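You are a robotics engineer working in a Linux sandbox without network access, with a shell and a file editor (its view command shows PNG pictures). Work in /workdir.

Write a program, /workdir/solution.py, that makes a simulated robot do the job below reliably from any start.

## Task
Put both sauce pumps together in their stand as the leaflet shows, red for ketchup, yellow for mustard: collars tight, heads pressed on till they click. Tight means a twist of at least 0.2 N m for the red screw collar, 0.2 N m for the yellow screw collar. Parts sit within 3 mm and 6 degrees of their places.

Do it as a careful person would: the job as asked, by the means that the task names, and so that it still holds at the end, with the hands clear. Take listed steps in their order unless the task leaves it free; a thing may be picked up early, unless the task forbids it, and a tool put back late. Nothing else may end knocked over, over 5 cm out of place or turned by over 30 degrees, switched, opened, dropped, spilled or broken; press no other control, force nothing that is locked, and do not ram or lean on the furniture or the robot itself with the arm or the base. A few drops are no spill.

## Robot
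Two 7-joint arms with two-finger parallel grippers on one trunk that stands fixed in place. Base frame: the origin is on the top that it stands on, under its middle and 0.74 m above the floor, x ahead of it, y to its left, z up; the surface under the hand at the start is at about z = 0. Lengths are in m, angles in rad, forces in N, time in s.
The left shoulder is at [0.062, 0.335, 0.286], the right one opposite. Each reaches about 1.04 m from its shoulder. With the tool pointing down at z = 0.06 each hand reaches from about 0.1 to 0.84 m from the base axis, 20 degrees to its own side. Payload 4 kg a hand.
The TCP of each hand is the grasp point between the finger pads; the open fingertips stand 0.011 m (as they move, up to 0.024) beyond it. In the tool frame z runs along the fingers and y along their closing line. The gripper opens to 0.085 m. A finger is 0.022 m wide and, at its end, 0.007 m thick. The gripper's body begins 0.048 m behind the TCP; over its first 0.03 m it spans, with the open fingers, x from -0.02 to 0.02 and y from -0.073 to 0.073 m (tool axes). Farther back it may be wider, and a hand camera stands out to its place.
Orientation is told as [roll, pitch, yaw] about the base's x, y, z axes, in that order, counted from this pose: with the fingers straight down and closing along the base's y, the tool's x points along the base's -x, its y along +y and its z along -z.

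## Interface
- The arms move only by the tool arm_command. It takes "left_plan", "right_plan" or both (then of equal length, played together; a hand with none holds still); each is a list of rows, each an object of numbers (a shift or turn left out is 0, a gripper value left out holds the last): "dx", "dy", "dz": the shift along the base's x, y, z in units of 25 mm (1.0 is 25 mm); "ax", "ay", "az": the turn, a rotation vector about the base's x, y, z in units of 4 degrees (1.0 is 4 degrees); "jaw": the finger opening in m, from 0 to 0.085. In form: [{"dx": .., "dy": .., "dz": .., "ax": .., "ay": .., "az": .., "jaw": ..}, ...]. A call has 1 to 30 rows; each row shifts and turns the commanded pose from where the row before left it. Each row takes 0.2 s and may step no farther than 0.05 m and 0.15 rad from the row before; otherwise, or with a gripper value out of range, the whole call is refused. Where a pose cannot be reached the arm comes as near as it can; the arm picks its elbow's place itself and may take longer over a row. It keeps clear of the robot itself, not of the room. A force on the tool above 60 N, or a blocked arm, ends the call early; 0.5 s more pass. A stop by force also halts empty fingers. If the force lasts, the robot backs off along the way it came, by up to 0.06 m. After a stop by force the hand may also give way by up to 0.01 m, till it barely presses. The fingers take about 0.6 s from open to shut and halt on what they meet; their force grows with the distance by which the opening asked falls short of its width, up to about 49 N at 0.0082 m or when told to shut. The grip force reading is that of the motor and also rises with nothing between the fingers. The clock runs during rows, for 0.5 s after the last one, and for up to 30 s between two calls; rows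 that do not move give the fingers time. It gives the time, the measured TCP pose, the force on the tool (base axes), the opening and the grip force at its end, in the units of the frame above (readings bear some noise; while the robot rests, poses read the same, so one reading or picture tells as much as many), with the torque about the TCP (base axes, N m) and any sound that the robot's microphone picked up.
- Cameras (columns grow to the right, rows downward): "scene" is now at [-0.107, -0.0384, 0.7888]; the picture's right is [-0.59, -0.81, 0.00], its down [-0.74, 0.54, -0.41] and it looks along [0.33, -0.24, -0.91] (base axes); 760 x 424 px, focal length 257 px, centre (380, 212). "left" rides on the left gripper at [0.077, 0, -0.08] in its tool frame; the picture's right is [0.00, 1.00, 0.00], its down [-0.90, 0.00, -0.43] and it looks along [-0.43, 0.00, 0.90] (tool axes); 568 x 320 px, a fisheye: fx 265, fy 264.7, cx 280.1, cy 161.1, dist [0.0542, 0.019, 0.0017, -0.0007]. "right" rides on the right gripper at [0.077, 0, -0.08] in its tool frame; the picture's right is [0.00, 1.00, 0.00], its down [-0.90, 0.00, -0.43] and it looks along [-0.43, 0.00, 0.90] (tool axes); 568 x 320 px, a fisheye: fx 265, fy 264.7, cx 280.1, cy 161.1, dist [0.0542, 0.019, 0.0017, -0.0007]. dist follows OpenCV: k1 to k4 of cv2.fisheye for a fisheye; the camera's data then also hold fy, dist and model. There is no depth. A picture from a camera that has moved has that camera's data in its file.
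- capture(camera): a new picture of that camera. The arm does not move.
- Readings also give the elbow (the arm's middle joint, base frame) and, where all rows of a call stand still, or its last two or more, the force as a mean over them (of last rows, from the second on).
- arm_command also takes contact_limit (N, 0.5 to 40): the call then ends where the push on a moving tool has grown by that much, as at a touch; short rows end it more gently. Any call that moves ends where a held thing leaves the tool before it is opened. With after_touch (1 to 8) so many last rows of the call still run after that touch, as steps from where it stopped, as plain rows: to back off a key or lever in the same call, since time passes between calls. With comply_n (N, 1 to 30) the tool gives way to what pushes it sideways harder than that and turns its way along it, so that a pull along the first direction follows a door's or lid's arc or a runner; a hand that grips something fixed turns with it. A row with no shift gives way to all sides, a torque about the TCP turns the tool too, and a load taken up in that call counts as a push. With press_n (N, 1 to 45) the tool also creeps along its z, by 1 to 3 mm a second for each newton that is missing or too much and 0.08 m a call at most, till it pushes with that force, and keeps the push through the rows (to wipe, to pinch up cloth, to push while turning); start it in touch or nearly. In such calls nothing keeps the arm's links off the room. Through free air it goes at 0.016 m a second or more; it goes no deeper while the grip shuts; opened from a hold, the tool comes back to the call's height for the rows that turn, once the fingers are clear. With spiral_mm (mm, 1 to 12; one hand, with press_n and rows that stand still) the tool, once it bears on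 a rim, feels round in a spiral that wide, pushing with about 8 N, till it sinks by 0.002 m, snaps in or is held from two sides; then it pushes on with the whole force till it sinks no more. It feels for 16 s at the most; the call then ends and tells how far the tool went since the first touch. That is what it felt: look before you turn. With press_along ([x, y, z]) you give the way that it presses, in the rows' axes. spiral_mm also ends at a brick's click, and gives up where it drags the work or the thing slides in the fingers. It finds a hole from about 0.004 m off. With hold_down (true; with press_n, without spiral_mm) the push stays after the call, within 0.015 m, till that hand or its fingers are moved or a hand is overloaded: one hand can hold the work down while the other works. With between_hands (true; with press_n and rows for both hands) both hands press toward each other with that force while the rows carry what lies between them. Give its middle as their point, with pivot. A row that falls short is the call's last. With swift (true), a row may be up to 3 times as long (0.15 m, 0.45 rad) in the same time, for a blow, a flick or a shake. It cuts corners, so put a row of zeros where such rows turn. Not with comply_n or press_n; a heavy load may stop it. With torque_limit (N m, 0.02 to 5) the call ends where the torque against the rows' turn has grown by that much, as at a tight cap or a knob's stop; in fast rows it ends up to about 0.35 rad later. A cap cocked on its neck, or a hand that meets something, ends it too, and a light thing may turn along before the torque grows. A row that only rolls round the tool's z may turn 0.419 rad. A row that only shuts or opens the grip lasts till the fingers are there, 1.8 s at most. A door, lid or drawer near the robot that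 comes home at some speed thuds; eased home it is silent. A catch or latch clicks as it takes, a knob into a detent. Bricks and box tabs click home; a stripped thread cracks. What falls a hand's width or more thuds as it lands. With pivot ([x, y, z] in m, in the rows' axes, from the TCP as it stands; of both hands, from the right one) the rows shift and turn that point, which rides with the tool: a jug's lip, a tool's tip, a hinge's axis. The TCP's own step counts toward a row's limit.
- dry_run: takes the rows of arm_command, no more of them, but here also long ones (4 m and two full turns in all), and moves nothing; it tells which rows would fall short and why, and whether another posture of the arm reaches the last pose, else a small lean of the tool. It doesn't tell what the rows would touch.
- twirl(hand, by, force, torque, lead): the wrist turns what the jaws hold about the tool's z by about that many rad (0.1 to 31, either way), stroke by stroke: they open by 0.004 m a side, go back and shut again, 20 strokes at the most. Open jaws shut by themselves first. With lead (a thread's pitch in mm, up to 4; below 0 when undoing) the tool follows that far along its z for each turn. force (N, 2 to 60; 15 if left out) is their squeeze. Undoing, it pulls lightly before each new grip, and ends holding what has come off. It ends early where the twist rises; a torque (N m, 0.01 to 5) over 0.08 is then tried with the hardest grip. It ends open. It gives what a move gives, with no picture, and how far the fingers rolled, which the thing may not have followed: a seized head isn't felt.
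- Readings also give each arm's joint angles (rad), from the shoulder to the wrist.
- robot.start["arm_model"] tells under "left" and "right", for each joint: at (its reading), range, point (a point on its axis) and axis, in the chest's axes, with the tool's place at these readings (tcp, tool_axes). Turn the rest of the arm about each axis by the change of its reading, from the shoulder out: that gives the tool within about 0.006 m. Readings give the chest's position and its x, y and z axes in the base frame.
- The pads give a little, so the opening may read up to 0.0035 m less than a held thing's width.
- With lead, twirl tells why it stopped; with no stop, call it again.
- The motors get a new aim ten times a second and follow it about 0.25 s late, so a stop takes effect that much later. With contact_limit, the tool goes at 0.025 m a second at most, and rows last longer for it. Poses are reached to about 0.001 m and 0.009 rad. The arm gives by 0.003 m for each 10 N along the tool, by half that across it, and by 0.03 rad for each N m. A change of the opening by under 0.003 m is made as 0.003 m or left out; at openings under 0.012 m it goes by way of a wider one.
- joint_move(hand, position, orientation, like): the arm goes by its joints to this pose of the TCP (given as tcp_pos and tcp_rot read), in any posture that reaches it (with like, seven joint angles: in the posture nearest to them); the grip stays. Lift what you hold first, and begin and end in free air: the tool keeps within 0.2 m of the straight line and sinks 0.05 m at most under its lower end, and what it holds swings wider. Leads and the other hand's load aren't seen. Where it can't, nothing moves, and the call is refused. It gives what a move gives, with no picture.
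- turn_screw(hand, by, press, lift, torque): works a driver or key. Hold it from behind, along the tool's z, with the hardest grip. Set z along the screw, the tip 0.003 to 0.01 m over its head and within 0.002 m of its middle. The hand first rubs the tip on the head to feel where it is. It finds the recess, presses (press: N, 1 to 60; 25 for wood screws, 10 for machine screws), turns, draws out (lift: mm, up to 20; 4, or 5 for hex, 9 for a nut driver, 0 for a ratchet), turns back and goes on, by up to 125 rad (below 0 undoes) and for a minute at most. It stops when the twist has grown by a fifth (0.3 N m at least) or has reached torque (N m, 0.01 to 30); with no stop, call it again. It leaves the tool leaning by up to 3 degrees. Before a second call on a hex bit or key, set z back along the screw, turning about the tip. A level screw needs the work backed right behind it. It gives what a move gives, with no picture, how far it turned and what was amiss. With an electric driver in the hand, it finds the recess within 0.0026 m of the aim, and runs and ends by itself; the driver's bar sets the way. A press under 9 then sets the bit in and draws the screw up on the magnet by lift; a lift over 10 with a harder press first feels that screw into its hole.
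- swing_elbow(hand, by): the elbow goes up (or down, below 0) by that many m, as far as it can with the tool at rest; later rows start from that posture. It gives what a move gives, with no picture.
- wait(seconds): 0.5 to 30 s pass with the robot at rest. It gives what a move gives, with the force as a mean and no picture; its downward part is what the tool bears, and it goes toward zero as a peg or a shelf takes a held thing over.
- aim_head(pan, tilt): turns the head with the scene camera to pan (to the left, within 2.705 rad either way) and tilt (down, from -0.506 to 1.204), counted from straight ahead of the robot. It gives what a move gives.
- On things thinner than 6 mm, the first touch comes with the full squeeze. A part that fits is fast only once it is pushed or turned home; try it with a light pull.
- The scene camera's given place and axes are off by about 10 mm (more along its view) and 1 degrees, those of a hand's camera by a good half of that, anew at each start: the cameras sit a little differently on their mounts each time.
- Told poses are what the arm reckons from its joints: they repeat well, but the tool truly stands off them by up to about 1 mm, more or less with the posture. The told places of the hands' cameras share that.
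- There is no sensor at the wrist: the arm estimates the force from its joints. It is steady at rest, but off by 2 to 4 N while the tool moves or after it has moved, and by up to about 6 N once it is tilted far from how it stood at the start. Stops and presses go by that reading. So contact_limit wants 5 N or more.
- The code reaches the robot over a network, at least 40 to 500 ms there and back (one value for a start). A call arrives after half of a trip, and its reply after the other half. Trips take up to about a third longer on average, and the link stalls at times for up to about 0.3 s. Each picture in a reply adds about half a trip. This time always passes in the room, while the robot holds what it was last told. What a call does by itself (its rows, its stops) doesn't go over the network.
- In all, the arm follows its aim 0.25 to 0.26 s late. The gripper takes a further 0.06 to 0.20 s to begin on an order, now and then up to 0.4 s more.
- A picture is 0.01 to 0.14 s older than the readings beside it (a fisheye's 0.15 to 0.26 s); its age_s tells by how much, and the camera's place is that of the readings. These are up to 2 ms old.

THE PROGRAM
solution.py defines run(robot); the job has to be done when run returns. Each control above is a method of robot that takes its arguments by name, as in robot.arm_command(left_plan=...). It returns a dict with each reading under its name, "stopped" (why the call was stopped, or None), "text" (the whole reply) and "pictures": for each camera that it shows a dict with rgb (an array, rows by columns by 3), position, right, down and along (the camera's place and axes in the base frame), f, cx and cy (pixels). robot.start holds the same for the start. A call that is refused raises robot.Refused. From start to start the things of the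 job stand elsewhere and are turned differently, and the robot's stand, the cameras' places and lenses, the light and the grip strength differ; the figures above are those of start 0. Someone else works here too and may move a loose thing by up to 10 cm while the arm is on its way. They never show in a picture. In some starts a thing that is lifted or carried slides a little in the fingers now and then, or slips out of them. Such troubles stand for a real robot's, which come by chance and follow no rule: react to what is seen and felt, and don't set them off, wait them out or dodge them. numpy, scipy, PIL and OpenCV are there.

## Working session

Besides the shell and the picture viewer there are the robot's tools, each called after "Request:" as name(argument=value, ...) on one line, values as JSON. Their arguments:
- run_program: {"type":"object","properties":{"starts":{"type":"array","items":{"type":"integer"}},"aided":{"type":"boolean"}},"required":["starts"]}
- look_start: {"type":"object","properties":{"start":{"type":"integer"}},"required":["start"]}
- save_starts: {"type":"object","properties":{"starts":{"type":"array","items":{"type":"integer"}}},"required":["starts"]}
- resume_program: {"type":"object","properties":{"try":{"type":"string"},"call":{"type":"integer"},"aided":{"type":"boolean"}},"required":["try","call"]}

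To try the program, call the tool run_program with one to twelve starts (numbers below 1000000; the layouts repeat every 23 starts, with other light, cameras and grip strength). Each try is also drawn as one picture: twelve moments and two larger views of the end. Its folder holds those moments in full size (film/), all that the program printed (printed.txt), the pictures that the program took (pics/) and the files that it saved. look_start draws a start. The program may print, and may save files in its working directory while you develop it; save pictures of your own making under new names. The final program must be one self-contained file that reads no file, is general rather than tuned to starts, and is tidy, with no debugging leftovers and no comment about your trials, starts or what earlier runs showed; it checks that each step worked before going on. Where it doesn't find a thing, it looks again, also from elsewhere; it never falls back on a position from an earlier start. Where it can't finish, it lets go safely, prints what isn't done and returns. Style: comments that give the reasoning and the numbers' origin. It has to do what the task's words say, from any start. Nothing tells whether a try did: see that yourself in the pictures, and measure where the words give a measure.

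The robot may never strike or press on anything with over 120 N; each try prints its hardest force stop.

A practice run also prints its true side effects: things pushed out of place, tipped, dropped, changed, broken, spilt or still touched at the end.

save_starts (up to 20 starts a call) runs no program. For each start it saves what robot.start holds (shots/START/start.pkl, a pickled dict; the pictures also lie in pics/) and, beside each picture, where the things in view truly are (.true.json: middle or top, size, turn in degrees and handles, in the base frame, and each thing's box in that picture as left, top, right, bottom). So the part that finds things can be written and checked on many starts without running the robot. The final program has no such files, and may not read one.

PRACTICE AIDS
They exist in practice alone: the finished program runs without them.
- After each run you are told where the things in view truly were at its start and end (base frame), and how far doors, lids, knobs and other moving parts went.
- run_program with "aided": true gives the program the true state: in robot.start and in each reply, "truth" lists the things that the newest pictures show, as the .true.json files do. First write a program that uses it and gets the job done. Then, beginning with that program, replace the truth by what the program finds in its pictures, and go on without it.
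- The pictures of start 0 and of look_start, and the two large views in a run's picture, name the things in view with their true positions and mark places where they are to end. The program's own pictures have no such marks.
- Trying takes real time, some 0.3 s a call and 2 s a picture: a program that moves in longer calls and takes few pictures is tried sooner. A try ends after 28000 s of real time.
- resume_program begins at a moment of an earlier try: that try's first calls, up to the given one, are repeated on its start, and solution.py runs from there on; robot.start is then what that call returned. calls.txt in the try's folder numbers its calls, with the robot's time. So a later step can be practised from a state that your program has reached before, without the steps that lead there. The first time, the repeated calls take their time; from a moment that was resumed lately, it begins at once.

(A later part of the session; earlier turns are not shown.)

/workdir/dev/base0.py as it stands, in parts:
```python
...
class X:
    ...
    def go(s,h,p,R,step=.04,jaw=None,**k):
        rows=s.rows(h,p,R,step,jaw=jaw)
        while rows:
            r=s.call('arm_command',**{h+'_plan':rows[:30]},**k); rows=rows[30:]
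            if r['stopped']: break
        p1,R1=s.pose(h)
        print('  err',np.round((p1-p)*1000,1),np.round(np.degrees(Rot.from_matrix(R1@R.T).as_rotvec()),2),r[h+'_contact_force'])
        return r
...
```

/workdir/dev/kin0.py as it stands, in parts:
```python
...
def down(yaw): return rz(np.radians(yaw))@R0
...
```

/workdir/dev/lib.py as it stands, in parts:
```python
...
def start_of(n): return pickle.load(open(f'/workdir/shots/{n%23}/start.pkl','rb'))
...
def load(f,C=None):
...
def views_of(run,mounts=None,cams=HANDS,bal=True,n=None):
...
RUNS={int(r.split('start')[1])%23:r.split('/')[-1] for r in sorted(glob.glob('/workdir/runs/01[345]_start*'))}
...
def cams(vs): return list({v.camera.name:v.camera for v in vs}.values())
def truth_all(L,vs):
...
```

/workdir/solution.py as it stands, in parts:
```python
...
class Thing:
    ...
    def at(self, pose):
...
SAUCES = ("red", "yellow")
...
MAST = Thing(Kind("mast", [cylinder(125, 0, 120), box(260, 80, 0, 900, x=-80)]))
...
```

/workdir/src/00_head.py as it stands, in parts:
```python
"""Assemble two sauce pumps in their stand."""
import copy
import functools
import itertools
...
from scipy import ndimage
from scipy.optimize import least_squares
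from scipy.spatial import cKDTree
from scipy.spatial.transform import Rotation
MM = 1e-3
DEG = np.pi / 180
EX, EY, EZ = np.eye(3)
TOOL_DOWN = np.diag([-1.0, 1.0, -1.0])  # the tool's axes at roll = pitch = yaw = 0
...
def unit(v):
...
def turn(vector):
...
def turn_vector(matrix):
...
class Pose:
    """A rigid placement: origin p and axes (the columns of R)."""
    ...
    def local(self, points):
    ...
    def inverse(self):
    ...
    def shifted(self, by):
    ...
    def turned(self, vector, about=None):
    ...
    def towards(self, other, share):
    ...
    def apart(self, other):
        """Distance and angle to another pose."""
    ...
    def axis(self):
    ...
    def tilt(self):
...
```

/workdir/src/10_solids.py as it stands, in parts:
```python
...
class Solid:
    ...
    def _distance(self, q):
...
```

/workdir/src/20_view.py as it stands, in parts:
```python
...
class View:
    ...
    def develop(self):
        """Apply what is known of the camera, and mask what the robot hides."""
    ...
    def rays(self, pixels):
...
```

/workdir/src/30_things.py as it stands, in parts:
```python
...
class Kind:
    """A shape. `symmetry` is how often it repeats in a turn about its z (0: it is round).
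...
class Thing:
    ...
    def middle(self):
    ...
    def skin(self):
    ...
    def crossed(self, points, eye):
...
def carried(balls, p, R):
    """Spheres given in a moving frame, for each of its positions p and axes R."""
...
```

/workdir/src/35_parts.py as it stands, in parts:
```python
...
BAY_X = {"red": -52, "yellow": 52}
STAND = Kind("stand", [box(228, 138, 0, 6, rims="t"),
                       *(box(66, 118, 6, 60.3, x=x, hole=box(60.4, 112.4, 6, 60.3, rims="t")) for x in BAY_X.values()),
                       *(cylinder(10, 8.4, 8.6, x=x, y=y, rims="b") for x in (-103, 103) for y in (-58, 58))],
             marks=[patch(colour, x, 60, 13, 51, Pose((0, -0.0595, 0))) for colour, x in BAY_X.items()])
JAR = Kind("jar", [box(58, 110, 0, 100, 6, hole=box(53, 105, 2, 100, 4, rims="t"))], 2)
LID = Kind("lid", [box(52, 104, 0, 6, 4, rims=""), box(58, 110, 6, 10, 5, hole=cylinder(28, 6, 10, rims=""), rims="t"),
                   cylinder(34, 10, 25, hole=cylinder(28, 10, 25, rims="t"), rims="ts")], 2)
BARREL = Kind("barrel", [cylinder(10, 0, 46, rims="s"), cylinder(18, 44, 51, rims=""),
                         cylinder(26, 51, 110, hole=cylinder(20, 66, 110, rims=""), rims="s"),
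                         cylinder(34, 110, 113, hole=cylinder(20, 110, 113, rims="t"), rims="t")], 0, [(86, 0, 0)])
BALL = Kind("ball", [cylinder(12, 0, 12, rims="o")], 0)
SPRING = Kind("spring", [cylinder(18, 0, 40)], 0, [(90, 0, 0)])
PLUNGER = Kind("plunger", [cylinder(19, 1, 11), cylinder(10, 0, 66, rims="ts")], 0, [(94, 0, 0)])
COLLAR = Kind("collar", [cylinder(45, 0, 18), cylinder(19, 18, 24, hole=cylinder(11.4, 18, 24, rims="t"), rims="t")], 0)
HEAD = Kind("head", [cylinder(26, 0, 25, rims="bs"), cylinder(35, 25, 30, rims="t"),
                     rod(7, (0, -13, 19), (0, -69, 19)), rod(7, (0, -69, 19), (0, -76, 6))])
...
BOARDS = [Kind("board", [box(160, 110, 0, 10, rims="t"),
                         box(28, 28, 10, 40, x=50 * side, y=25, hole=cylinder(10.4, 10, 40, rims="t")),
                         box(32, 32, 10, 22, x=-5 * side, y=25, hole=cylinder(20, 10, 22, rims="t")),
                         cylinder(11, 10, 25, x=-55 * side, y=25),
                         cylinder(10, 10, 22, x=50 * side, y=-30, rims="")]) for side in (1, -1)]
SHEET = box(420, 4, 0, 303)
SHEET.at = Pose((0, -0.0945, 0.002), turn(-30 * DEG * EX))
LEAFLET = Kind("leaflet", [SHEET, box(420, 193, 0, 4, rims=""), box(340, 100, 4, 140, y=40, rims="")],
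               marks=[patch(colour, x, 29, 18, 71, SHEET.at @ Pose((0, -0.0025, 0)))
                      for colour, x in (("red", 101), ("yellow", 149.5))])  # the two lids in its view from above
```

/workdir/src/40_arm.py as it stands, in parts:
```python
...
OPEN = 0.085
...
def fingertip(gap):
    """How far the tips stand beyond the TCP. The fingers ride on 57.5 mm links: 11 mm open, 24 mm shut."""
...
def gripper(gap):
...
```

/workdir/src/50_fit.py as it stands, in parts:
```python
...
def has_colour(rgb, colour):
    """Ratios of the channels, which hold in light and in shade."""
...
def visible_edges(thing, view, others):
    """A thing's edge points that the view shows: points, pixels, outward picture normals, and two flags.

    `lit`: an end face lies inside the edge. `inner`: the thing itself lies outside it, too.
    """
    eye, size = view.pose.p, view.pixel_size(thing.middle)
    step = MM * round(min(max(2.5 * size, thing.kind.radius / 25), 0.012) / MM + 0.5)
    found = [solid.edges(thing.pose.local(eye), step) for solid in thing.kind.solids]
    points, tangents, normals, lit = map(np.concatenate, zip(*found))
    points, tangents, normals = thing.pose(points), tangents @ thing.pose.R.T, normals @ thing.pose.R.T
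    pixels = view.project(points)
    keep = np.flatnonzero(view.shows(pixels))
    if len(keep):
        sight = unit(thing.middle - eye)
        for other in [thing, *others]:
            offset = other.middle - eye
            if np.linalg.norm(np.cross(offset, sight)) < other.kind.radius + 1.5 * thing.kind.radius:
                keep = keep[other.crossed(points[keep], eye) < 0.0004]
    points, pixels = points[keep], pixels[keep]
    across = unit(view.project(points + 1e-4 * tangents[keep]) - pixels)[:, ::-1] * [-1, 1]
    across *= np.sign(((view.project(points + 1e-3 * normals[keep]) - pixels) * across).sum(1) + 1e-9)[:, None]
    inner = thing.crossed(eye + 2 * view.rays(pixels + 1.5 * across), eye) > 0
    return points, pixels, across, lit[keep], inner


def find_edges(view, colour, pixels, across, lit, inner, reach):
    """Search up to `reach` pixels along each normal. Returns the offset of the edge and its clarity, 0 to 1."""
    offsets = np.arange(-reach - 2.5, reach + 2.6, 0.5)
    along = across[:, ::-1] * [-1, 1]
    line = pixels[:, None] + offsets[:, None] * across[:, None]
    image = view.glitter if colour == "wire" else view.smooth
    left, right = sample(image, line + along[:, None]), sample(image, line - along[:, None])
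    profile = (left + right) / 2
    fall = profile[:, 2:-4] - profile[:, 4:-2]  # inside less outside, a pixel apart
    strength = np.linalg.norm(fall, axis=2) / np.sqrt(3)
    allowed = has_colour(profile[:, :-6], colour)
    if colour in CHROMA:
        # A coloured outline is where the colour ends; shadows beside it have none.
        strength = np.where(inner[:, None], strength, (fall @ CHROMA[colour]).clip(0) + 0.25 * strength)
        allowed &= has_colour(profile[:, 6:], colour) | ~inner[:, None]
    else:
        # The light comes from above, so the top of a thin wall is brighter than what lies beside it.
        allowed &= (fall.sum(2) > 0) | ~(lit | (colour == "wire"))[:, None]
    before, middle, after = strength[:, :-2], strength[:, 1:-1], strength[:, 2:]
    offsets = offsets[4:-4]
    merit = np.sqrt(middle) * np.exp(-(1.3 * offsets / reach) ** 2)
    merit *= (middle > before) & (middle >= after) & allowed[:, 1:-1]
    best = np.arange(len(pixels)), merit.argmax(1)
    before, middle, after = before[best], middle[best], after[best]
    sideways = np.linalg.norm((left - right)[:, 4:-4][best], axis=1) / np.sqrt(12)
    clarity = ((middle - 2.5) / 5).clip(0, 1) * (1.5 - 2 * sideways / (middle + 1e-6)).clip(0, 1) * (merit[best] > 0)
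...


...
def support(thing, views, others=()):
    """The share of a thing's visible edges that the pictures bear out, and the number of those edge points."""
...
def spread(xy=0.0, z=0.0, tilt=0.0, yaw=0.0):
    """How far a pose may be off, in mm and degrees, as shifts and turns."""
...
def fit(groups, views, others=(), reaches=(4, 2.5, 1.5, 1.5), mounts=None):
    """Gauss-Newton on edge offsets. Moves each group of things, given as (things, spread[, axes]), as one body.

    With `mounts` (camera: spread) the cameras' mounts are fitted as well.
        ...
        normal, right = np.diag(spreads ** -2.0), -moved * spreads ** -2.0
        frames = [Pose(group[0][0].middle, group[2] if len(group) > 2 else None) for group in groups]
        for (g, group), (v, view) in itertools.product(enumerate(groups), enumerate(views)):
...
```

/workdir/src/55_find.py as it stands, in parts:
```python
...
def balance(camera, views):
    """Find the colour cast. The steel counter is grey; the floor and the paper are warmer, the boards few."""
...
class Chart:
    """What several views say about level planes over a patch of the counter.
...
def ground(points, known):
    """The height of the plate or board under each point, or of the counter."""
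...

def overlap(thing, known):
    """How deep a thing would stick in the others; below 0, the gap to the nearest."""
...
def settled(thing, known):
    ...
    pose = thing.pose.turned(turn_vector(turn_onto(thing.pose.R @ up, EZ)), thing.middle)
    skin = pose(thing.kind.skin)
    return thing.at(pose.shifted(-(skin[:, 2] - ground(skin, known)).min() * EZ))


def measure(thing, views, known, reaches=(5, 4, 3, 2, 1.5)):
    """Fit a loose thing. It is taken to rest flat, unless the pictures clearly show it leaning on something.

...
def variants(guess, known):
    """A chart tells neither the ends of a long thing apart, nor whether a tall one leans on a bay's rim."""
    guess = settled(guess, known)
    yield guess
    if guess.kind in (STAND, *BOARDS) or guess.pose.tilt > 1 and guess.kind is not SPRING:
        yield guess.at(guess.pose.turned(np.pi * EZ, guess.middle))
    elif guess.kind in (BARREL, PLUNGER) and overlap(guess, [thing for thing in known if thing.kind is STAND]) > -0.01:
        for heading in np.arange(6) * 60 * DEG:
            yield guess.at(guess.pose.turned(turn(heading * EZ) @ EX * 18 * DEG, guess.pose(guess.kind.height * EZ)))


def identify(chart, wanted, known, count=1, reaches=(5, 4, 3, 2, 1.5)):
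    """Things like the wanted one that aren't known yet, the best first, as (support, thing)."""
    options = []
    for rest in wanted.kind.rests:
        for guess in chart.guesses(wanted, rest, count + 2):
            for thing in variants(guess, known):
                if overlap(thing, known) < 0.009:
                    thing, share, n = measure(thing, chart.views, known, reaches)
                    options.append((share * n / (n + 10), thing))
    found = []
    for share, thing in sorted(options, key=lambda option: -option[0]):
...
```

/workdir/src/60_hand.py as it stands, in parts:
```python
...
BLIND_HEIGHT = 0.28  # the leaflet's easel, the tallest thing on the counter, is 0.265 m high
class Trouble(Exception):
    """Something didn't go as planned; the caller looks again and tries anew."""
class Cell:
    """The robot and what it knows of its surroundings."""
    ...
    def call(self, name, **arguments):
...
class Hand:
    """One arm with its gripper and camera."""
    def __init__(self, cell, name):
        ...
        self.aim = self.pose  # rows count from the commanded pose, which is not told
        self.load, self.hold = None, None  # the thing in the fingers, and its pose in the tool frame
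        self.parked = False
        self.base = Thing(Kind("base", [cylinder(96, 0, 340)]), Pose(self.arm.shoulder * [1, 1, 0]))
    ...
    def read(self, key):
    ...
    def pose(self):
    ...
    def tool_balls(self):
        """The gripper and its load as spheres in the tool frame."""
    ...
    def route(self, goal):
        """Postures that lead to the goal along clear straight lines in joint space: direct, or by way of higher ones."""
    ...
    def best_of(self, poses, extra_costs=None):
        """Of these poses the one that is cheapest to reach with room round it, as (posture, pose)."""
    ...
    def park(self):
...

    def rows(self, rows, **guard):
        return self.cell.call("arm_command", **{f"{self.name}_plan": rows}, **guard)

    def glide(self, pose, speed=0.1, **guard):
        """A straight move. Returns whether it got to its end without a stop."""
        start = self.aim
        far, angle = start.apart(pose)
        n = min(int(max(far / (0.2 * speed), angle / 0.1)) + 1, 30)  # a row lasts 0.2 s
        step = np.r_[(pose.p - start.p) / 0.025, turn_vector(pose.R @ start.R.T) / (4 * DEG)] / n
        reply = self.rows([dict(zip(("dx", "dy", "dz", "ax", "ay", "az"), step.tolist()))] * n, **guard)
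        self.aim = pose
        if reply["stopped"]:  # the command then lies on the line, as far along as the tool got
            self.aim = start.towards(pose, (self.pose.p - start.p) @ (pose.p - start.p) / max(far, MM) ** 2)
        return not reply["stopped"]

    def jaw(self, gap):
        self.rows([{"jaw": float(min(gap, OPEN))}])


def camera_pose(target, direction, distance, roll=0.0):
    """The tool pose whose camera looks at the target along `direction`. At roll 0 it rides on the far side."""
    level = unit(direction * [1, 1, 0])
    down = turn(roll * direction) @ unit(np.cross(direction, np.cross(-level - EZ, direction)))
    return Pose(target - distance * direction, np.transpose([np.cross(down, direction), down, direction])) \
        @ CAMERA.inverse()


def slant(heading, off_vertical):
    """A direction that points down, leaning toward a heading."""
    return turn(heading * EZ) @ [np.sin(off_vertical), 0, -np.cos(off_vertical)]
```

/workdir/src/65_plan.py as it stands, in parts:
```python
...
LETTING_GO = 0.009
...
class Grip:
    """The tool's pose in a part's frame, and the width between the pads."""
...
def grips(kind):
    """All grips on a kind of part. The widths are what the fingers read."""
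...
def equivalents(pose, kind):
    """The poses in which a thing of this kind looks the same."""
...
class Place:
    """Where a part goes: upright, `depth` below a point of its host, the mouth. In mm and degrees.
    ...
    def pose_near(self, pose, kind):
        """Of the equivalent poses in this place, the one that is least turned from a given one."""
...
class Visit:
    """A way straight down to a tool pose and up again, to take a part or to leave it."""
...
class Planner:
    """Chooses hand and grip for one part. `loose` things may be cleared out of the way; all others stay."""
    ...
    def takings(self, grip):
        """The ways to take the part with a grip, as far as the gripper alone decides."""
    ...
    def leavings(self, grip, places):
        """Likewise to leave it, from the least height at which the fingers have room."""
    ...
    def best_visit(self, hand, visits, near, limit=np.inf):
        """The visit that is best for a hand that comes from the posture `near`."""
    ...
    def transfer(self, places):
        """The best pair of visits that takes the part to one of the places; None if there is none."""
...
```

```bash
cd /workdir && python3 - <<'E'
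s=open('src/50_fit.py').read()
s=s.replace('''    `lit`: an end face lies inside the edge. `inner`: the thing itself lies outside it, too.
''','''    `lit`: an end face lies inside the edge. `inner`: 2 where the thing itself lies outside it, too; 1 where another
    of its colour may.
''')
s=s.replace('''    inner = thing.crossed(eye + 2 * view.rays(pixels + 1.5 * across), eye) > 0
    return''','''    beyond = eye + 2 * view.rays(pixels + 1.5 * across)
    inner = 2 * (thing.crossed(beyond, eye) > 0)
    for other in others:
        if other.colour == thing.colour in SAUCES and np.linalg.norm(other.middle - thing.middle) < 0.12:
            inner = np.maximum(inner, other.crossed(beyond, eye) > 0)
    return''')
s=s.replace('''        allowed &= has_colour(profile[:, 6:], colour) | ~inner[:, None]''','''        allowed &= has_colour(profile[:, 6:], colour) | (inner < 2)[:, None]''')
s=s.replace("given as (things, spread[, axes]), as one body.","given as (things, spread[, frame]), as one body.")
s=s.replace("frames = [Pose(group[0][0].middle, group[2] if len(group) > 2 else None) for group in groups]","frames = [group[2] if len(group) > 2 else Pose(group[0][0].middle) for group in groups]")
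open('src/50_fit.py','w').write(s)

s=open('src/35_parts.py').read()
s=s.replace('''SHEET = box''','''TEE, SOCKET = (50, -30, 21), (50, 25, 40)  # where the ball's foot rests, and the mouth of the barrel's socket
SHEET = box''')
s+='''

def on_boards(spot, things):
    """The boards among the things, each with this spot of it."""
    return [(thing, np.multiply(spot, (1 if thing.kind is BOARDS[0] else -1, 1, 1)))
            for thing in things if thing.kind in BOARDS]
'''
open('src/35_parts.py','w').write(s)

s=open('src/55_find.py').read()
s=s.replace('''    skin = pose(thing.kind.skin)
    return thing.at(pose.shifted(-(skin[:, 2] - ground(skin, known)).min() * EZ))
''','''    skin = pose(thing.kind.skin)
    for tee in tees(known) if thing.kind is BALL else ():
        if np.linalg.norm((tee.p - pose.p)[:2]) < 0.007:
            return thing.at(pose.shifted((tee.p[2] - pose.p[2]) * EZ))
    return thing.at(pose.shifted(-(skin[:, 2] - ground(skin, known)).min() * EZ))
''')
s=s.replace('''def overlap(thing, known):''','''def tees(known):
    return [Pose(board.pose(spot * MM)) for board, spot in on_boards(TEE, known)]


def overlap(thing, known):''')
s=s.replace('''    yield guess
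    if guess.kind in (STAND, *BOARDS) or guess.pose.tilt > 1 and guess.kind is not SPRING:
''','''    yield guess
    if guess.kind in BOARDS:
        mirrored = Thing(BOARDS[guess.kind is BOARDS[0]], guess.pose, guess.colour)
        yield mirrored
        yield mirrored.at(guess.pose.turned(np.pi * EZ))
    if guess.kind in (STAND, *BOARDS) or guess.pose.tilt > 1 and guess.kind is not SPRING:
''')
s=s.replace('''def identify(chart, wanted, known, count=1, reaches=(5, 4, 3, 2, 1.5)):
    """Things like the wanted one that aren't known yet, the best first, as (support, thing)."""
    options = []
    for rest in wanted.kind.rests:
        for guess in chart.guesses(wanted, rest, count + 2):
            for thing in variants(guess, known):
                if overlap(thing, known) < 0.009:
                    thing, share, n = measure(thing, chart.views, known, reaches)
                    options.append((share * n / (n + 10), thing))
''','''def identify(chart, wanted, known, count=1):
    """Things like the wanted one that aren't known yet, the best first, as (support, thing)."""
    options, guesses = [], [guess for rest in wanted.kind.rests for guess in chart.guesses(wanted, rest, count + 2)]
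    for guess in guesses + [wanted.at(tee) for tee in tees(known) if wanted.kind is BALL]:
        for thing in variants(guess, known):
            if overlap(thing, known) < 0.009:
                thing, share, n = measure(thing, chart.views, known)
                options.append((share * n / (n + 10), thing))
''')
open('src/55_find.py','w').write(s)
E
cat > src/70_counter.py <<'E'


# ---------------------------------------------------------------- keeping track of what is on the counter

REACH = np.array([(-0.1, -0.8), (1.2, 0.8)])  # the corners of what the two arms can reach
TRAVEL_HEIGHT = 0.125  # over the tallest loose part: a barrel that stands on a board
MOUNT_SPREAD = np.r_[5 * MM, 5 * MM, 10 * MM, [0.6 * DEG] * 3]  # how far a hand camera sits off its told pose
FOUND = 0.3  # the share of its edges that bears a thing out; clutter reaches less
# The survey's pictures, from 0.43 m up: (heading from the shoulder toward the other arm, distance, slant).
SWEEP = ((-24, 0.72, 15), (3, 0.8, 20), (27, 0.82, 20), (50, 0.68, 15), (70, 0.42, 12),
         (40, 0.36, 3), (5, 0.36, 3), (-35, 0.36, 3))
# Large things are looked for first, so that their edges aren't taken for small ones.
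SEARCH_ORDER = (("leaflet",), ("stand", "board", "jar", "lid"), ("head", "barrel"), ("collar", "plunger"),
                ("spring", "ball"))


class Counter:
    """Finds the things. Each is either in cell.things, in a hand, or in `lost` with its last pose as a hint."""

    def __init__(self, cell):
        self.cell, self.sweeps = cell, 0
        self.lost = [Thing(LEAFLET), Thing(STAND)]
        for sauce in SAUCES:
            self.lost += [Thing(BOARDS[0], None, "blue"), Thing(JAR), Thing(BARREL), Thing(BALL),
                          Thing(SPRING, None, "wire"), *(Thing(kind, None, sauce) for kind in (LID, PLUNGER, COLLAR, HEAD))]
        self.hinted = []  # the lost things that have not yet been looked for round their hints

    def others(self, *things):
        return [thing for thing in self.cell.things if thing not in things]

    def lose(self, thing):
        self.cell.things = self.others(thing)
        self.lost.append(thing)
        self.hinted.append(thing)

    # ---- taking pictures

    def sweep(self):
        """Pictures of the whole counter from both hands; each sweep from a little elsewhere."""
        views, shift = [], (0, 11, -9, 5)[self.sweeps % 4]
        self.sweeps += 1
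        for hand in self.cell.hands:
            hand.other.park()
            for heading, distance, lean in SWEEP:
                heading, lean = -np.sign(hand.arm.shoulder[1]) * (heading + shift) * DEG, (lean + abs(shift)) * DEG
                target = hand.arm.shoulder * [1, 1, 0] + turn(heading * EZ) @ EX * distance
                poses = [camera_pose(target, slant(heading, lean), 0.43 / np.cos(lean), roll * DEG) for roll in (0, -20, 20)]
                with contextlib.suppress(Trouble):  # the pictures overlap, so one may be left out
                    hand.travel(*hand.best_of(poses, [0, 5, 5]))
                    views.append(hand.look())
        return views

    def look_round(self, hand, point, count, distance=0.26, slants=(35, 20), seen=(), subject=()):
        """Pictures of a point from directions well apart, till there are `count` with those already seen."""
        hand.other.park()
        views, hiding = list(seen), [thing for thing in self.others(*subject) if thing.distance(point) > 0.005]
        directions = [(slant(heading * DEG, lean * DEG), 2 * k)
                      for k, lean in enumerate(slants) for heading in range(0, 360, 30)]
        directions = [(direction, cost) for direction, cost in directions
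                      if not any(thing.crossed(point, point - distance * direction) > 0 for thing in [MAST, *hiding])]
        while len(views) < count:
            options = []
            for direction, cost in directions:
                nearest = min((np.arccos(direction @ unit(point - view.pose.p) - 1e-9) for view in views), default=1)
                if nearest > 0.5 * slants[0] * DEG:
                    poses = [camera_pose(point, direction, distance, roll * DEG) for roll in range(0, 360, 60)]
                    options += [(pose, cost + 4 * pose.axis[2] - 12 * min(nearest, 0.75)) for pose in poses]
            try:
                hand.travel(*hand.best_of([pose for pose, _ in options], [cost for _, cost in options]))
            except Trouble:
                break
            views.append(hand.look())
        return views

    # ---- finding

    def calibrate(self, views):
        """A first correction of both hand cameras, from the things that their colours give away."""
        cameras = [hand.camera for hand in self.cell.hands]
        for camera in cameras:
            balance(camera, views)
        for view in views:
            view.develop()
        leaflet = Chart(views, *REACH, [MAST], 0.006).guesses(Thing(LEAFLET), Pose(), 1)
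        chart = Chart(views, *REACH, [MAST, *leaflet], 0.006)
        marks = chart.guesses(Thing(Kind("plate", BOARDS[0].solids[:1], 2), None, "blue"), Pose(), 2)
        marks += [guess for sauce in SAUCES for guess in chart.guesses(Thing(LID, None, sauce), Pose(), 1)]
        self.refine(marks, spread(10, 0.1, 0.1, 8), views, leaflet, (12, 8, 6, 4, 3, 2), MOUNT_SPREAD)

    def refine(self, things, slack, views, others, reaches, mount_slack):
        fit([([thing], slack) for thing in things], views, others, reaches,
            {hand.camera: mount_slack for hand in self.cell.hands})
        for view in views:
            view.develop()

    def gather(self, views, low, high):
        """Look for the lost things in these views of a patch of the counter."""
        for names in SEARCH_ORDER:
            wanted = [thing for thing in self.lost if thing.kind.name in names]
            chart = wanted and Chart(views, low, high, [MAST, *self.cell.things])
            for name in sorted({str(thing) for thing in wanted}, key=lambda name: (names.index(name.split()[-1]), name)):
                alike = [thing for thing in wanted if str(thing) == name]
                found = [thing for share, thing in identify(chart, alike[0], [MAST, *self.cell.things], len(alike))
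                         if share >= FOUND]
                for seen in found[:len(alike)]:
                    thing = min(alike, key=lambda thing: np.linalg.norm(thing.middle - seen.middle))
                    thing.kind, thing.pose = seen.kind, seen.pose
                    alike.remove(thing)
                    self.lost.remove(thing)
                    self.cell.things.append(thing)

    def survey(self):
        """Find all things, and with them how the cameras truly sit. Returns the stand."""
        for hand in self.cell.hands:
            hand.glide(hand.aim.shifted(max(BLIND_HEIGHT + 0.05 - hand.pose.p[2], 0) * EZ))
        views = self.sweep()
        self.calibrate(views)
        self.gather(views, *REACH)
        if self.lost:
            self.gather(self.sweep(), *REACH)
        stand = next((thing for thing in self.cell.things if thing.kind is STAND), None)
        if stand is None:
            raise Trouble("the stand was not found")
        self.cell.floor = TRAVEL_HEIGHT
        # Near pictures with the tool turned all ways tell a camera's shift from its tilt.
        for hand in self.cell.hands[::-1]:
            views += self.look_round(hand, stand.middle, 4, 0.27, subject=[stand])
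        flat = [thing for thing in self.cell.things if thing.kind in (STAND, *BOARDS, JAR, LID) and thing.pose.tilt < DEG]
        self.refine(flat, spread(3, 0.1, 0.1, 2), views, self.others(*flat), (4, 3, 2, 1.5, 1.5), MOUNT_SPREAD / 2)
        for thing in self.others(*flat):
            if thing.kind is not LEAFLET:
                thing.pose = measure(thing, views, self.others(thing), (3, 2, 1.5))[0].pose
        return stand

    def search_nearby(self):
        """Look round the places where things were lost; someone moves a thing by 0.1 m at most."""
        while self.hinted:
            thing = self.hinted.pop()
            if thing in self.lost:
                point = thing.middle * [1, 1, 0] + 0.02 * EZ
                hand = min(self.cell.hands, key=lambda hand: np.linalg.norm(hand.arm.shoulder - point) + 0.15 * hand.parked)
                views = self.look_round(hand, point, 4, 0.33, (25, 38, 10))
                self.gather(views, point - 0.21, point + 0.21)

    def search_everywhere(self):
        self.gather(self.sweep(), *REACH)

    # ---- checking

    def review(self, thing, views):
        """Refit a loose thing to new pictures. Returns False if they speak against its being there."""
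        fitted, share, n = measure(thing, views, self.others(thing))
        if share >= FOUND and n >= 12:
            thing.pose = fitted.pose
        return share >= FOUND or n < 12

    def strays(self, things, view):
        """Those of the things that a picture should show clearly, and doesn't."""
        scores = [(thing, *support(thing, [view], self.others(thing))) for thing in things]
        return [thing for thing, share, n in scores if n >= 30 and share < 0.2 and not self.review(thing, [view])]

    def free_spots(self, part, near):
        """Clear places on the counter, the nearest first. Between other things there is sure to be counter."""
        things = self.others(part)
        points = np.mgrid[0.1:0.9:0.02, -0.6:0.6:0.02, 0:1].reshape(3, -1).T
        points = points[Delaunay([thing.middle[:2] for thing in things]).find_simplex(points[:, :2]) >= 0]
        room = np.min([thing.distance(points + z * EZ) for thing in [MAST, *things] for z in (0.005, 0.05, 0.1)], 0)
        room -= np.linalg.norm(part.kind.skin[:, :2], axis=1).max()
        stretch = np.min([np.abs(np.linalg.norm((points - hand.arm.shoulder)[:, :2], axis=1) - 0.48)
                          for hand in self.cell.hands], 0)
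        cost = np.linalg.norm(points - near, axis=1) + 4 * (stretch - 0.15).clip(0) - 6 * room.clip(None, 0.055)
        spots = []
        for point in points[np.argsort(cost)][room[np.argsort(cost)] > 0.015]:
            if len(spots) < 3 and all(np.linalg.norm(point - other) > 0.09 for other in [part.middle * [1, 1, 0], *spots]):
                spots.append(point)
        return spots
E
cat > src/80_job.py <<'E'


# ---------------------------------------------------------------- the job

# The leaflet's steps, in its order. For each: the host, its mouth's height, how deep the part's foot goes below
# that (mm), how far the part may fall into place (mm) and how far the tool may lean (degrees).
STEPS = {JAR: (STAND, 60.3, 54.3, 0, 45), LID: (JAR, 100, 6, 0, 30), BARREL: (LID, 25, 110, 20, 60),
         BALL: (BARREL, 113, 60, 68, 60), SPRING: (BARREL, 113, 58, 46, 60), PLUNGER: (BARREL, 113, 18, 0, 60),
         COLLAR: (PLUNGER, 66, 56, 0, 30), HEAD: (PLUNGER, 66, 12, 0, 15)}
THREAD, PITCH = 0.006, 3  # a collar goes down two turns of 3 mm
TWIST = 0.35  # N m: the 0.2 asked for, and room for the error of a torque that is reckoned from the joints
GRIPPED = np.r_[1.2 * MM, 0.4 * MM, 0.8 * MM, 0.7 * DEG, 2 * DEG, 4 * DEG]  # how far a part sits off, in tool axes
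SLID = GRIPPED * (4, 1, 8, 1.5, 5, 2)
ATTEMPTS = 6


class Job:
    def __init__(self, robot):
        self.cell = Cell(robot)
        self.counter = Counter(self.cell)
        self.stand = None
        self.pumps = {sauce: {} for sauce in SAUCES}  # the parts that are in place, by kind
        self.finished = {sauce: [] for sauce in SAUCES}  # the kinds whose steps are done
        self.doubted = {}  # where things were when a picture failed to show them, during this step

    @property
    def built(self):
        return [self.stand, *(part for pump in self.pumps.values() for part in pump.values())]

    @property
    def loose(self):
        return [thing for thing in self.counter.others(*self.built) if thing.kind in STEPS]

    def place_of(self, kind, sauce):
        host, height, *rest = STEPS[kind]
        if kind is JAR:
            return Place(self.stand, (BAY_X[sauce], 0, height), *rest)
        return Place(self.pumps[sauce][host], (0, 0, height), *rest, self.stand.pose.yaw if kind is HEAD else None)

    def places_aside(self, part):
        """Places to put a part down. A barrel would topple and a ball roll, so they go to the boards."""
        if part.kind in (BARREL, BALL):
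            spot, depth = (SOCKET, 30) if part.kind is BARREL else (TEE, 0)
            places = [Place(board, mouth, depth) for board, mouth in on_boards(spot, self.cell.things)]
            return [place for place in places if overlap(part.at(place.pose), self.loose) < -0.003]
        yaws = np.arange(0, 360 / part.kind.symmetry, 45) * DEG if part.kind.symmetry else [0]
        return [Place(Thing(part.kind, Pose.flat(*spot, yaw)), (0, 0, 0), 0)
                for spot in self.counter.free_spots(part, self.stand.pose.p) for yaw in yaws]

    # ---- taking a part

    def watch(self, part, view):
        """Make sure that the part is where it was, and that nothing near it has been moved."""
        near = [thing for thing in self.counter.others(part, *self.built)
                if thing.kind is not LEAFLET and np.linalg.norm(thing.middle - part.middle) < 0.2]
        strays = self.counter.strays(near, view) + ([] if self.counter.review(part, [view]) else [part])
        # What has been looked for and found again in the same place just doesn't show from here.
        strays = [thing for thing in strays
                  if thing not in self.doubted or np.linalg.norm(self.doubted[thing] - thing.middle) > 0.004]
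        for thing in strays:
            self.doubted[thing] = thing.middle
            self.counter.lose(thing)
        if strays:
            raise Trouble(f"the {' and the '.join(map(str, strays))} is not where it was")

    def come_down(self, visit, look):
        """Bring the open fingers round a part. `look` refits the part to a picture, at each of three heights."""
        hand, part = visit.hand, visit.part
        hand.other.park()
        hand.jaw(OPEN)
        hand.travel(visit.posture, visit.top)
        planned, relative = part.at(part.pose), part.pose.inverse() @ visit.tool
        top = visit.top.p[2] - visit.tool.p[2]
        over = part.skin[:, 2].max() + 0.015 - visit.tool.p[2] - (gripper(OPEN) @ np.r_[visit.tool.R[2], -1]).min()

        def tool(rise):
            look(part, hand.look())
            if np.linalg.norm(part.middle - planned.middle) > 0.005 or part.pose.apart(planned.pose)[1] > 8 * DEG:
                raise Trouble(f"the {part} lies otherwise than it seemed from afar")
            return (part.pose @ relative).shifted(rise * EZ)

        if over < top - 0.025:
            hand.glide(tool(over))
        hand.glide(tool(min(over, top)), jaw=visit.opening)
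        if not hand.glide(part.pose @ relative, 0.025, contact_limit=8) and hand.pose.apart(part.pose @ relative)[0] > 0.002:
            raise Trouble(f"the fingers met something on their way to the {part}")
        hand.settle(tool(0))

    def take(self, visit):
        hand, part = visit.hand, visit.part
        self.come_down(visit, self.watch)
        hand.jaw(0)
        if abs(hand.gap - visit.grip.width) > 0.003:
            hand.jaw(max(visit.opening, hand.gap + LETTING_GO))
            self.counter.lose(part)
            raise Trouble(f"the fingers did not close on the {part} as they should")
        self.cell.things.remove(part)
        hold = hand.pose.inverse() @ part.pose
        centred = -(hold @ visit.grip.tool).p[1] * EY  # the fingers have pushed it to their middle
        hand.load, hand.hold = part, hold.shifted(centred)
        hand.glide(hand.aim.shifted(0.02 * EZ), 0.04)
        hand.glide(hand.aim.shifted((visit.top.p[2] - hand.aim.p[2]) * EZ))
        self.review_load(hand, hand.look())

    def review_load(self, hand, view):
        """Fit the part in the fingers; unless it is clearly seen to have slid, it is taken to sit firm."""
        tool, part = hand.pose, hand.load
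        pads, held = tool @ Pose((fingertip(hand.gap) - 0.008) * EZ), tool @ hand.hold

        def fitted(pose, slack, reaches, handicap):
            thing = part.at(pose)
            fit([([thing], slack, pads)], [view], self.cell.things, reaches)
            share, n = support(thing, [view], self.cell.things)
            return share * n / (n + 10) - handicap, thing.pose

        options = [(0.2, held), fitted(held, GRIPPED, (6, 4, 2.5, 1.5, 1.5), 0)]
        if options[-1][0] < 0.7:
            options += [fitted(held.turned(swing * DEG * tool.R[:, 1], pads.p).shifted(-slide * MM * EZ), SLID,
                               (12, 8, 5, 3, 2, 1.5), 0.08) for slide in (0, 6) for swing in (0, -8, 8)]
        hand.hold = tool.inverse() @ max(options, key=lambda option: option[0])[1]

    # ---- leaving a part

    def sight_host(self, place, views, hiding=()):
        """The place as these pictures show it, so that the errors of arm and camera drop out.

        Returns it with the fitted copies of what stands round it.
        """
        body = self.built if place.host in self.built else [place.host] if place.host in self.cell.things else []
        copies, others = [thing.at(thing.pose) for thing in body], [*self.counter.others(*body), *hiding]
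        seen = copy.copy(place)
        if copies:
            fit([(copies, spread(1.5, 0.7, 0.1, 0.4))], views, others, (5, 3, 2, 1.5))
            seen.host = copies[body.index(place.host)]
            play = spread(0.7, 0.1, 2 if place.host.kind is PLUNGER else 0.1, 0.5)
            fit([([seen.host], play, Pose(seen.host.pose.p))], views,
                [thing for thing in copies if thing is not seen.host] + others, (4, 2.5, 1.5, 1.5))
        return seen, copies

    def leave(self, visit):
        """Carry the part to its place, put it in and let go."""
        hand, place, part = visit.hand, visit.place, visit.hand.load
        hand.travel(visit.posture, visit.top)
        seen = place

        def tool(rise):
            return seen.pose_near(visit.tool @ hand.hold, part.kind).shifted(rise * EZ) @ hand.hold.inverse()

        for attempt in range(3):
            for rise in (0.025, 0.008)[attempt > 0:]:
                hand.glide(tool(place.depth + rise))
                view = hand.look()
                self.review_load(hand, view)
                seen = self.sight_host(place, [view], [part.at(hand.pose @ hand.hold)])[0]
            hand.settle(tool(place.depth + 0.005))
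            # A part that is let fall is let go at the height where the fingers have room, however it sits in them.
            goal = tool(0).shifted((visit.tool.p[2] - tool(0).p[2]) * EZ) if visit.drop else tool(0)
            if self.lower(hand, goal, visit):
                break
        else:
            raise Trouble(f"the {part} does not go into its place")
        hand.load, part.pose = None, place.pose_near(hand.pose @ hand.hold, part.kind)
        self.cell.things.append(part)
        hand.jaw(visit.opening)
        self.rise(hand, visit)

    def lower(self, hand, goal, visit):
        """Down to the goal, slowly, since a stop acts 0.25 s late. On a rim, feel for the way in."""
        kind = hand.load.kind
        push = 14 if kind is PLUNGER else 7  # the piston rubs with about 6 N
        beyond = hand.aim.p - hand.pose.p - (0 if visit.drop else MM) * EZ
        hand.glide(goal.shifted(beyond), 0.01, contact_limit=push)
        slack = 0.006 if kind is HEAD and visit.place.depth else 0.0025  # a head rests above its click
        if hand.pose.p[2] > goal.p[2] + slack and kind is not BALL and visit.place.depth:
            hand.rows([{}] * 3, press_n=push + 3, spiral_mm=4, press_along=[0, 0, -1])
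            hand.aim = hand.pose
        return hand.pose.p[2] < goal.p[2] + slack

    def rise(self, hand, visit):
        hand.glide(hand.aim.shifted(0.015 * EZ), 0.03)
        hand.glide(hand.aim.shifted(max(visit.top.p[2] - hand.aim.p[2], 0) * EZ))

    def offset(self, hand, part, place):
        """Look at a part from two sides. Returns its pose relative to its place; None if it isn't seen there."""
        hand.jaw(OPEN)
        if part.kind in (BALL, SPRING):  # they show only straight down the bore
            views = self.counter.look_round(hand, place.host.pose(place.mouth), 1, 0.17, (0.1, 3))
        else:
            views = self.counter.look_round(hand, part.pose(part.kind.height * EZ), 2, 0.2, (45, 30), [hand.look()])
        seen, copies = self.sight_host(place, views)
        body = self.built if place.host in self.built else [place.host]
        others = [*copies, *self.counter.others(part, *body)]
        fitted = part.at(seen.pose @ place.pose.inverse() @ part.pose)
        others = [thing for thing in others if thing.kind is not part.kind or thing.pose.apart(fitted.pose)[0] > 0.01]
        fit([([fitted], spread(1.5, 3, 3, 4))], views, others, (8, 5, 3, 2, 1.5))
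        share, n = support(fitted, views, others)
        return seen.pose.inverse() @ fitted.pose if share >= FOUND or part.kind in (BALL, SPRING) else None

    # ---- the steps

    def move(self, part, places, depth=0):
        """Bring a part to one of the places, or a step nearer to that. Returns the last visit if it got there."""
        planner = Planner(self.cell, part, self.loose)
        plan = planner.transfer(places) or not depth and planner.transfer(self.places_aside(part))
        if not plan:
            raise Trouble(f"no hand can move the {part}")
        take, leave = plan
        if take.blockers or leave.blockers:
            blocker = (take.blockers + leave.blockers)[0]
            if depth == 2:
                raise Trouble(f"the {part} and the {blocker} are in each other's way")
            self.move(blocker, self.places_aside(blocker), depth + 1)
            return None
        self.take(take)
        far, angle = take.hand.hold.apart(take.grip.tool.inverse())
        if far > 0.004 or angle > 8 * DEG:
            leave = self.way_to_leave(take.hand, [leave.place])
        self.leave(leave)
        return leave if leave.place in places else None

    def way_to_leave(self, hand, places):
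        """A visit that suits the way in which the part now sits in the fingers."""
        planner, grip = Planner(self.cell, hand.load, self.loose), Grip(hand.hold.inverse(), hand.gap)
        visit = planner.best_visit(hand, planner.leavings(grip, places), hand.joints)
        if not visit or visit.blockers:
            raise Trouble(f"the {hand.load} can't be put there as it is held")
        return visit

    def choose(self, kind, sauce):
        """The loose part for a step; of two alike the nearer."""
        for search in (self.counter.search_nearby, self.counter.search_everywhere):
            search()
            parts = [thing for thing in self.loose if thing.kind is kind and (thing.colour == sauce or thing.colour not in SAUCES)]
            if parts:
                return min(parts, key=lambda part: np.linalg.norm(part.middle - self.stand.middle))
        raise Trouble(f"no {kind.name} was found for the {sauce} pump")

    def put_in(self, kind, sauce):
        place = self.place_of(kind, sauce)
        for _ in range(5):
            part = self.choose(kind, sauce)
            # Both bays are cleared first: beside a jar, the fingers would no longer get into one.
            inside = [thing for thing in self.loose if kind is JAR and thing is not part and any(
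                JAR.solids[0]._distance(self.place_of(JAR, bay).pose.local(thing.skin) * [1, 1, 0]).min() < 0.001
                for bay in SAUCES)]
            if inside:
                self.move(inside[0], self.places_aside(inside[0]), 1)
            elif visit := self.move(part, [place]):
                break
        else:
            raise Trouble(f"the {part} did not get to its place")
        off = self.offset(visit.hand, part, place)
        if off is None:
            self.counter.lose(part)
            raise Trouble(f"the {part} is not seen in its place")
        part.pose = place.pose @ off
        if kind is not HEAD and (np.hypot(*off.p[:2]) > 0.003 or abs(off.p[2]) > 0.003 or off.tilt > 5 * DEG):
            if kind not in (BALL, SPRING):
                raise Trouble(f"the {part} does not sit right")
        upright = place.pose_near(part.pose, kind).shifted((part.pose.p - place.pose.p) * [1, 1, 0])
        part.pose = Pose(upright.p, part.pose.R) if kind in (PLUNGER, JAR, LID) else upright
        self.pumps[sauce][kind] = part

    def over_pump(self, part, grip):
        """Bring the open fingers round a part that is in place. Returns the visit."""
        planner = Planner(self.cell, part, self.loose)
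        visits = [planner.best_visit(hand, planner.takings(grip), hand.joints) for hand in self.cell.hands]
        visits = [visit for visit in visits if visit and not visit.blockers]
        if not visits:
            raise Trouble(f"no hand reaches the {part} from above")
        visit = min(visits, key=lambda visit: visit.cost + visit.seconds + 8 * visit.hand.parked)
        visit.part, host = part.at(part.pose), Place(part, (0, 0, 0), 0)

        def look(thing, view):
            thing.pose = self.sight_host(host, [view])[0].host.pose

        self.come_down(visit, look)
        return visit

    def tighten(self, sauce):
        collar = self.pumps[sauce][COLLAR]
        visit = self.over_pump(collar, min(grips(COLLAR), key=lambda grip: grip.cost))
        hand = visit.hand
        reply = self.cell.call("twirl", hand=hand.name, by=20, lead=PITCH, torque=TWIST)
        hand.aim = hand.pose
        self.rise(hand, visit)
        seat = Place(self.pumps[sauce][LID], (0, 0, 25), 12)
        collar.pose = seat.pose
        off = self.offset(hand, collar, seat)
        if "torque asked for" not in str(reply["stopped"]) or off is None or off.p[2] > 0.002:
            raise Trouble(f"the {collar} is not tight")

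    def press(self, hand, most):
        """Push down in steps of about 5 N till something snaps. Returns whether it did."""
        self.cell.heard, rest = "", None
        for _ in range(20):
            hand.rows([{"dz": -0.08}, {}, {}, {}])
            hand.aim = hand.aim.shifted(-0.002 * EZ)
            rest = hand.read("contact_force")[2] if rest is None else rest
            if "snap" in self.cell.heard or hand.read("contact_force")[2] - rest > most:
                break
        return "snap" in self.cell.heard

    def click(self, sauce):
        head = self.pumps[sauce][HEAD]
        grip = Grip(Pose((0, 0, HEAD.height + 0.004 + fingertip(0)), TOOL_DOWN), 0)
        visits = []
        planner = Planner(self.cell, head, self.loose)
        for hand in self.cell.hands:
            tools = [head.pose @ turned @ grip.tool for turned in equivalents(Pose(), COLLAR)]
            visits.append(planner.best_visit(hand, [Visit(head, grip, tool, 0, 0) for tool in tools], hand.joints))
        visit = min(filter(None, visits), key=lambda visit: visit.seconds + 8 * visit.hand.parked)
        hand = visit.hand
        hand.other.park()
        hand.travel(visit.posture, visit.top)
        hand.jaw(0)
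        hand.glide(visit.tool.shifted(0.004 * EZ), 0.04)
        snapped = self.press(hand, 55)
        self.rise(hand, visit)
        off = self.offset(hand, head, self.place_of(HEAD, sauce))
        if not snapped:
            raise Trouble(f"the {head} did not click")

    def step(self, kind, sauce):
        if kind not in self.pumps[sauce]:
            self.put_in(kind, sauce)
        if kind is COLLAR:
            self.tighten(sauce)
        if kind is HEAD:
            self.click(sauce)

    def withdraw(self):
        """After trouble: the hand goes up, and puts down what it still holds."""
        for hand in self.cell.hands:
            if hand.load and hand.dropped():
                hand.load.pose = hand.pose @ hand.hold
                self.counter.lose(hand.load)
                hand.load = None
            lowest = carried(hand.tool_balls(), hand.pose.p[None], hand.pose.R[None])[0] @ [0, 0, 1, -1]
            hand.aim = hand.pose
            hand.glide(hand.aim.shifted(max(0.21 - lowest.min(), 0) * EZ), 0.06)
            if hand.load:
                self.leave(self.way_to_leave(hand, self.places_aside(hand.load)))

    def run(self):
        self.stand = self.counter.survey()
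        for kind, sauce in itertools.product(STEPS, SAUCES):
            self.doubted = {}
            for _ in range(ATTEMPTS if len(self.finished[sauce]) == list(STEPS).index(kind) else 0):
                try:
                    self.withdraw()
                    self.step(kind, sauce)
                    self.finished[sauce].append(kind)
                    break
                except Trouble as trouble:
                    print(f"{sauce} {kind.name}: {trouble}")


def run(robot):
    job = Job(robot)
    try:
        job.run()
        job.withdraw()
        for hand in job.cell.hands:
            hand.park()
    except Trouble as trouble:
        print(trouble)
    for sauce, finished in job.finished.items():
        missing = [kind.name for kind in STEPS if kind not in finished]
        print(f"{sauce} pump: " + (f"not done: {', '.join(missing)}" if missing else "done"))
E
python3 - <<'E'
s=open('/workdir/src/00_head.py').read()
s=s.replace("import copy\n","import contextlib\nimport copy\n").replace("from scipy.optimize import least_squares\n","").replace("import cKDTree","import Delaunay, cKDTree")
open('/workdir/src/00_head.py','w').write(s)
s=open('/workdir/src/60_hand.py').read()
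i=s.index("    def rows(self"); j=s.index("def camera_pose")
s=s[:i]+'''    def rows(self, rows, **guard):
        reply = self.cell.call("arm_command", **{f"{self.name}_plan": rows}, **guard)
        if self.load and self.dropped():
            raise Trouble(f"the {self.load} slipped out of the fingers")
        return reply

    def dropped(self):
        return self.gap < max(self.width - 0.004, self.width / 2)

    def glide(self, pose, speed=0.1, jaw=None, **guard):
        """A straight move. Returns whether it got to its end; a stop that no guard asked for is trouble."""
        start = self.aim
        far, angle = start.apart(pose)
        n = min(int(max(far / (0.2 * speed), angle / 0.1)) + 1, 30)  # a row lasts 0.2 s
        step = np.r_[(pose.p - start.p) / 0.025, turn_vector(pose.R @ start.R.T) / (4 * DEG)] / n
        rows = [dict(zip(("dx", "dy", "dz", "ax", "ay", "az"), step.tolist()))] * n
        self.aim = pose
        stopped = self.rows(rows + ([] if jaw is None else [{"jaw": float(jaw)}]), **guard)["stopped"]
        if stopped:  # the command then lies on the line, as far along as the tool got
            self.aim = start.towards(pose, (self.pose.p - start.p) @ (pose.p - start.p) / max(far, MM) ** 2)
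            if not guard:
                raise Trouble(f"the {self.name} arm was stopped: {stopped}")
        return not stopped

    def settle(self, pose):
        """Make up for what the arm falls short by: its aims lie on a grid of 1 mm, and its joints stick."""
        self.glide(pose, 0.03)
        for _ in range(2):
            error = pose.p - self.pose.p
            if np.hypot(*error[:2]) > 0.0006:
                self.glide(self.aim.shifted(0.8 * error * [1, 1, 0]))

    def jaw(self, gap):
        if gap == 0 or abs(gap - self.gap) > 0.002:
            self.rows([{"jaw": float(min(gap, OPEN))}])


'''+s[j:]
s=s.replace('''        self.load, self.hold = None, None  # the thing in the fingers, and its pose in the tool frame
''','''        self.load, self.hold, self.width = None, None, 0.0  # the thing in the fingers, its pose in the tool frame
''')
open('/workdir/src/60_hand.py','w').write(s)
s=open('/workdir/src/80_job.py').read()
s=s.replace("hand.load, hand.hold = part, hold.shifted(centred)","hand.load, hand.hold, hand.width = part, hold.shifted(centred), hand.gap")
open('/workdir/src/80_job.py','w').write(s)
E
cat > tmp/plan.py <<'E'
exec(open('dev/lib.py').read())
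class Fake:
    class Refused(Exception): pass
    def __init__(s,L): s.start=dict(start_of(L))
def setq(cell,hand,q):
    P=hand.arm.pose(q); r=cell.readings
    r[hand.name+'_joint angles']=q; r[hand.name+'_tcp_pos']=P.p; r[hand.name+'_tcp_rot']=Rotation.from_matrix(P.R@TOOL_DOWN).as_euler('xyz'); hand.aim=P
def travel(self,goal,pose=None):
    legs=self.route(goal); self.parked=False
    for q in legs: T[0]+=np.abs(q-self.joints).max()/.33+1; setq(self.cell,self,q)
Hand.travel=travel
def take(self,v):
    h=v.hand; h.other.park(); h.cell.readings[h.name+'_finger_gap']=np.float64(.085); h.travel(v.posture); self.cell.things.remove(v.part); h.load,h.hold=v.part,v.grip.tool.inverse(); h.cell.readings[h.name+'_finger_gap']=np.float64(v.grip.width)
    lean=np.arccos(-v.tool.axis[2])/DEG
    OUT.append(f'{v.part.kind.name[:3]}{h.name[0].upper()}'+(f'{lean:.0f}' if lean>3 else '')+(f'(c{v.cost:.0f})' if v.cost>3 else '')+(f'(g{v.grip.cost:.0f})' if v.grip.cost>3 else ''))
def leave(self,v):
    h=v.hand; h.travel(v.posture); p=h.load; h.load=None; p.pose=v.place.pose_near(v.tool@h.hold,p.kind); self.cell.things.append(p); h.cell.readings[h.name+'_finger_gap']=np.float64(.085)
    lean=np.arccos(-v.tool.axis[2])/DEG
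    OUT[-1]+=('>aside' if v.place.host not in self.built else '')+(f'>{lean:.0f}' if lean>3 else '')+(f'(c{v.cost:.0f})' if v.cost>3 else '')+(f'd{v.drop*1000:.0f}' if v.drop and VERB else '')
Job.take=take; Job.leave=leave; Job.offset=lambda s,h,p,pl: pl.pose.inverse()@p.pose
Job.tighten=Job.click=lambda s,x:None; Job.withdraw=lambda s:None; Counter.search_everywhere=lambda s:None
VERB=len(sys.argv)>2
for L in eval(sys.argv[1]):
    f=f'tmp/things{L}.pkl'; K={k.name:k for k in (*STEPS,STAND,LEAFLET)}
    job=Job(Fake(L)); OUT=[]; T=[0]
    if not os.path.exists(f):
        vs=views_of(RUNS[L],bal=False)
        for h in job.cell.hands: h.camera=[c for c in cams(vs) if c.name==h.name][0]
        job.counter.calibrate(vs); job.counter.gather(vs,*REACH)
        pickle.dump([(t.kind.name,t.kind is BOARDS[1],t.colour,t.pose.p,t.pose.R) for t in job.cell.things],open(f,'wb'))
        TT=truth_all(L,vs); bad=[f'{t}:{d*1000:.0f}' for t in TT for d in [min([np.linalg.norm(x.middle-(t.middle if t.true_tilt==0 else t.true_centre)) for x in job.cell.things if x.kind is t.kind]+[9])] if d>.005]
        print(L,'lost',*job.counter.lost,'bad',*bad,flush=True); continue
    job.cell.things=[Thing(K.get(n) or BOARDS[b],Pose(p,R),c) for n,b,c,p,R in pickle.load(open(f,'rb'))]
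    job.cell.floor=TRAVEL_HEIGHT; t0=time.time()
    job.counter.survey=lambda:[t for t in job.cell.things if t.kind is STAND][0]
    ATTEMPTS=1
    job.run()
    print(L,*OUT,f'travel {T[0]:.0f} cpu {time.time()-t0:.0f}',flush=True)
E
dev/par.sh tmp/plan.py
```

```text
0 lost bad leaflet:6
1 lost bad
2 lost barrel spring bad barrel:757 spring:638
3 lost bad
4 lost bad
5 lost bad leaflet:7
6 lost bad
7 lost ball bad ball:429
8 lost bad ball:205
9 lost bad barrel:6
10 lost bad
11 lost bad
12 lost bad
13 lost bad
14 lost bad
15 lost bad
16 lost spring bad spring:764 leaflet:5
17 lost bad
18 lost bad
19 lost bad
20 lost bad
21 lost bad
22 lost bad
```

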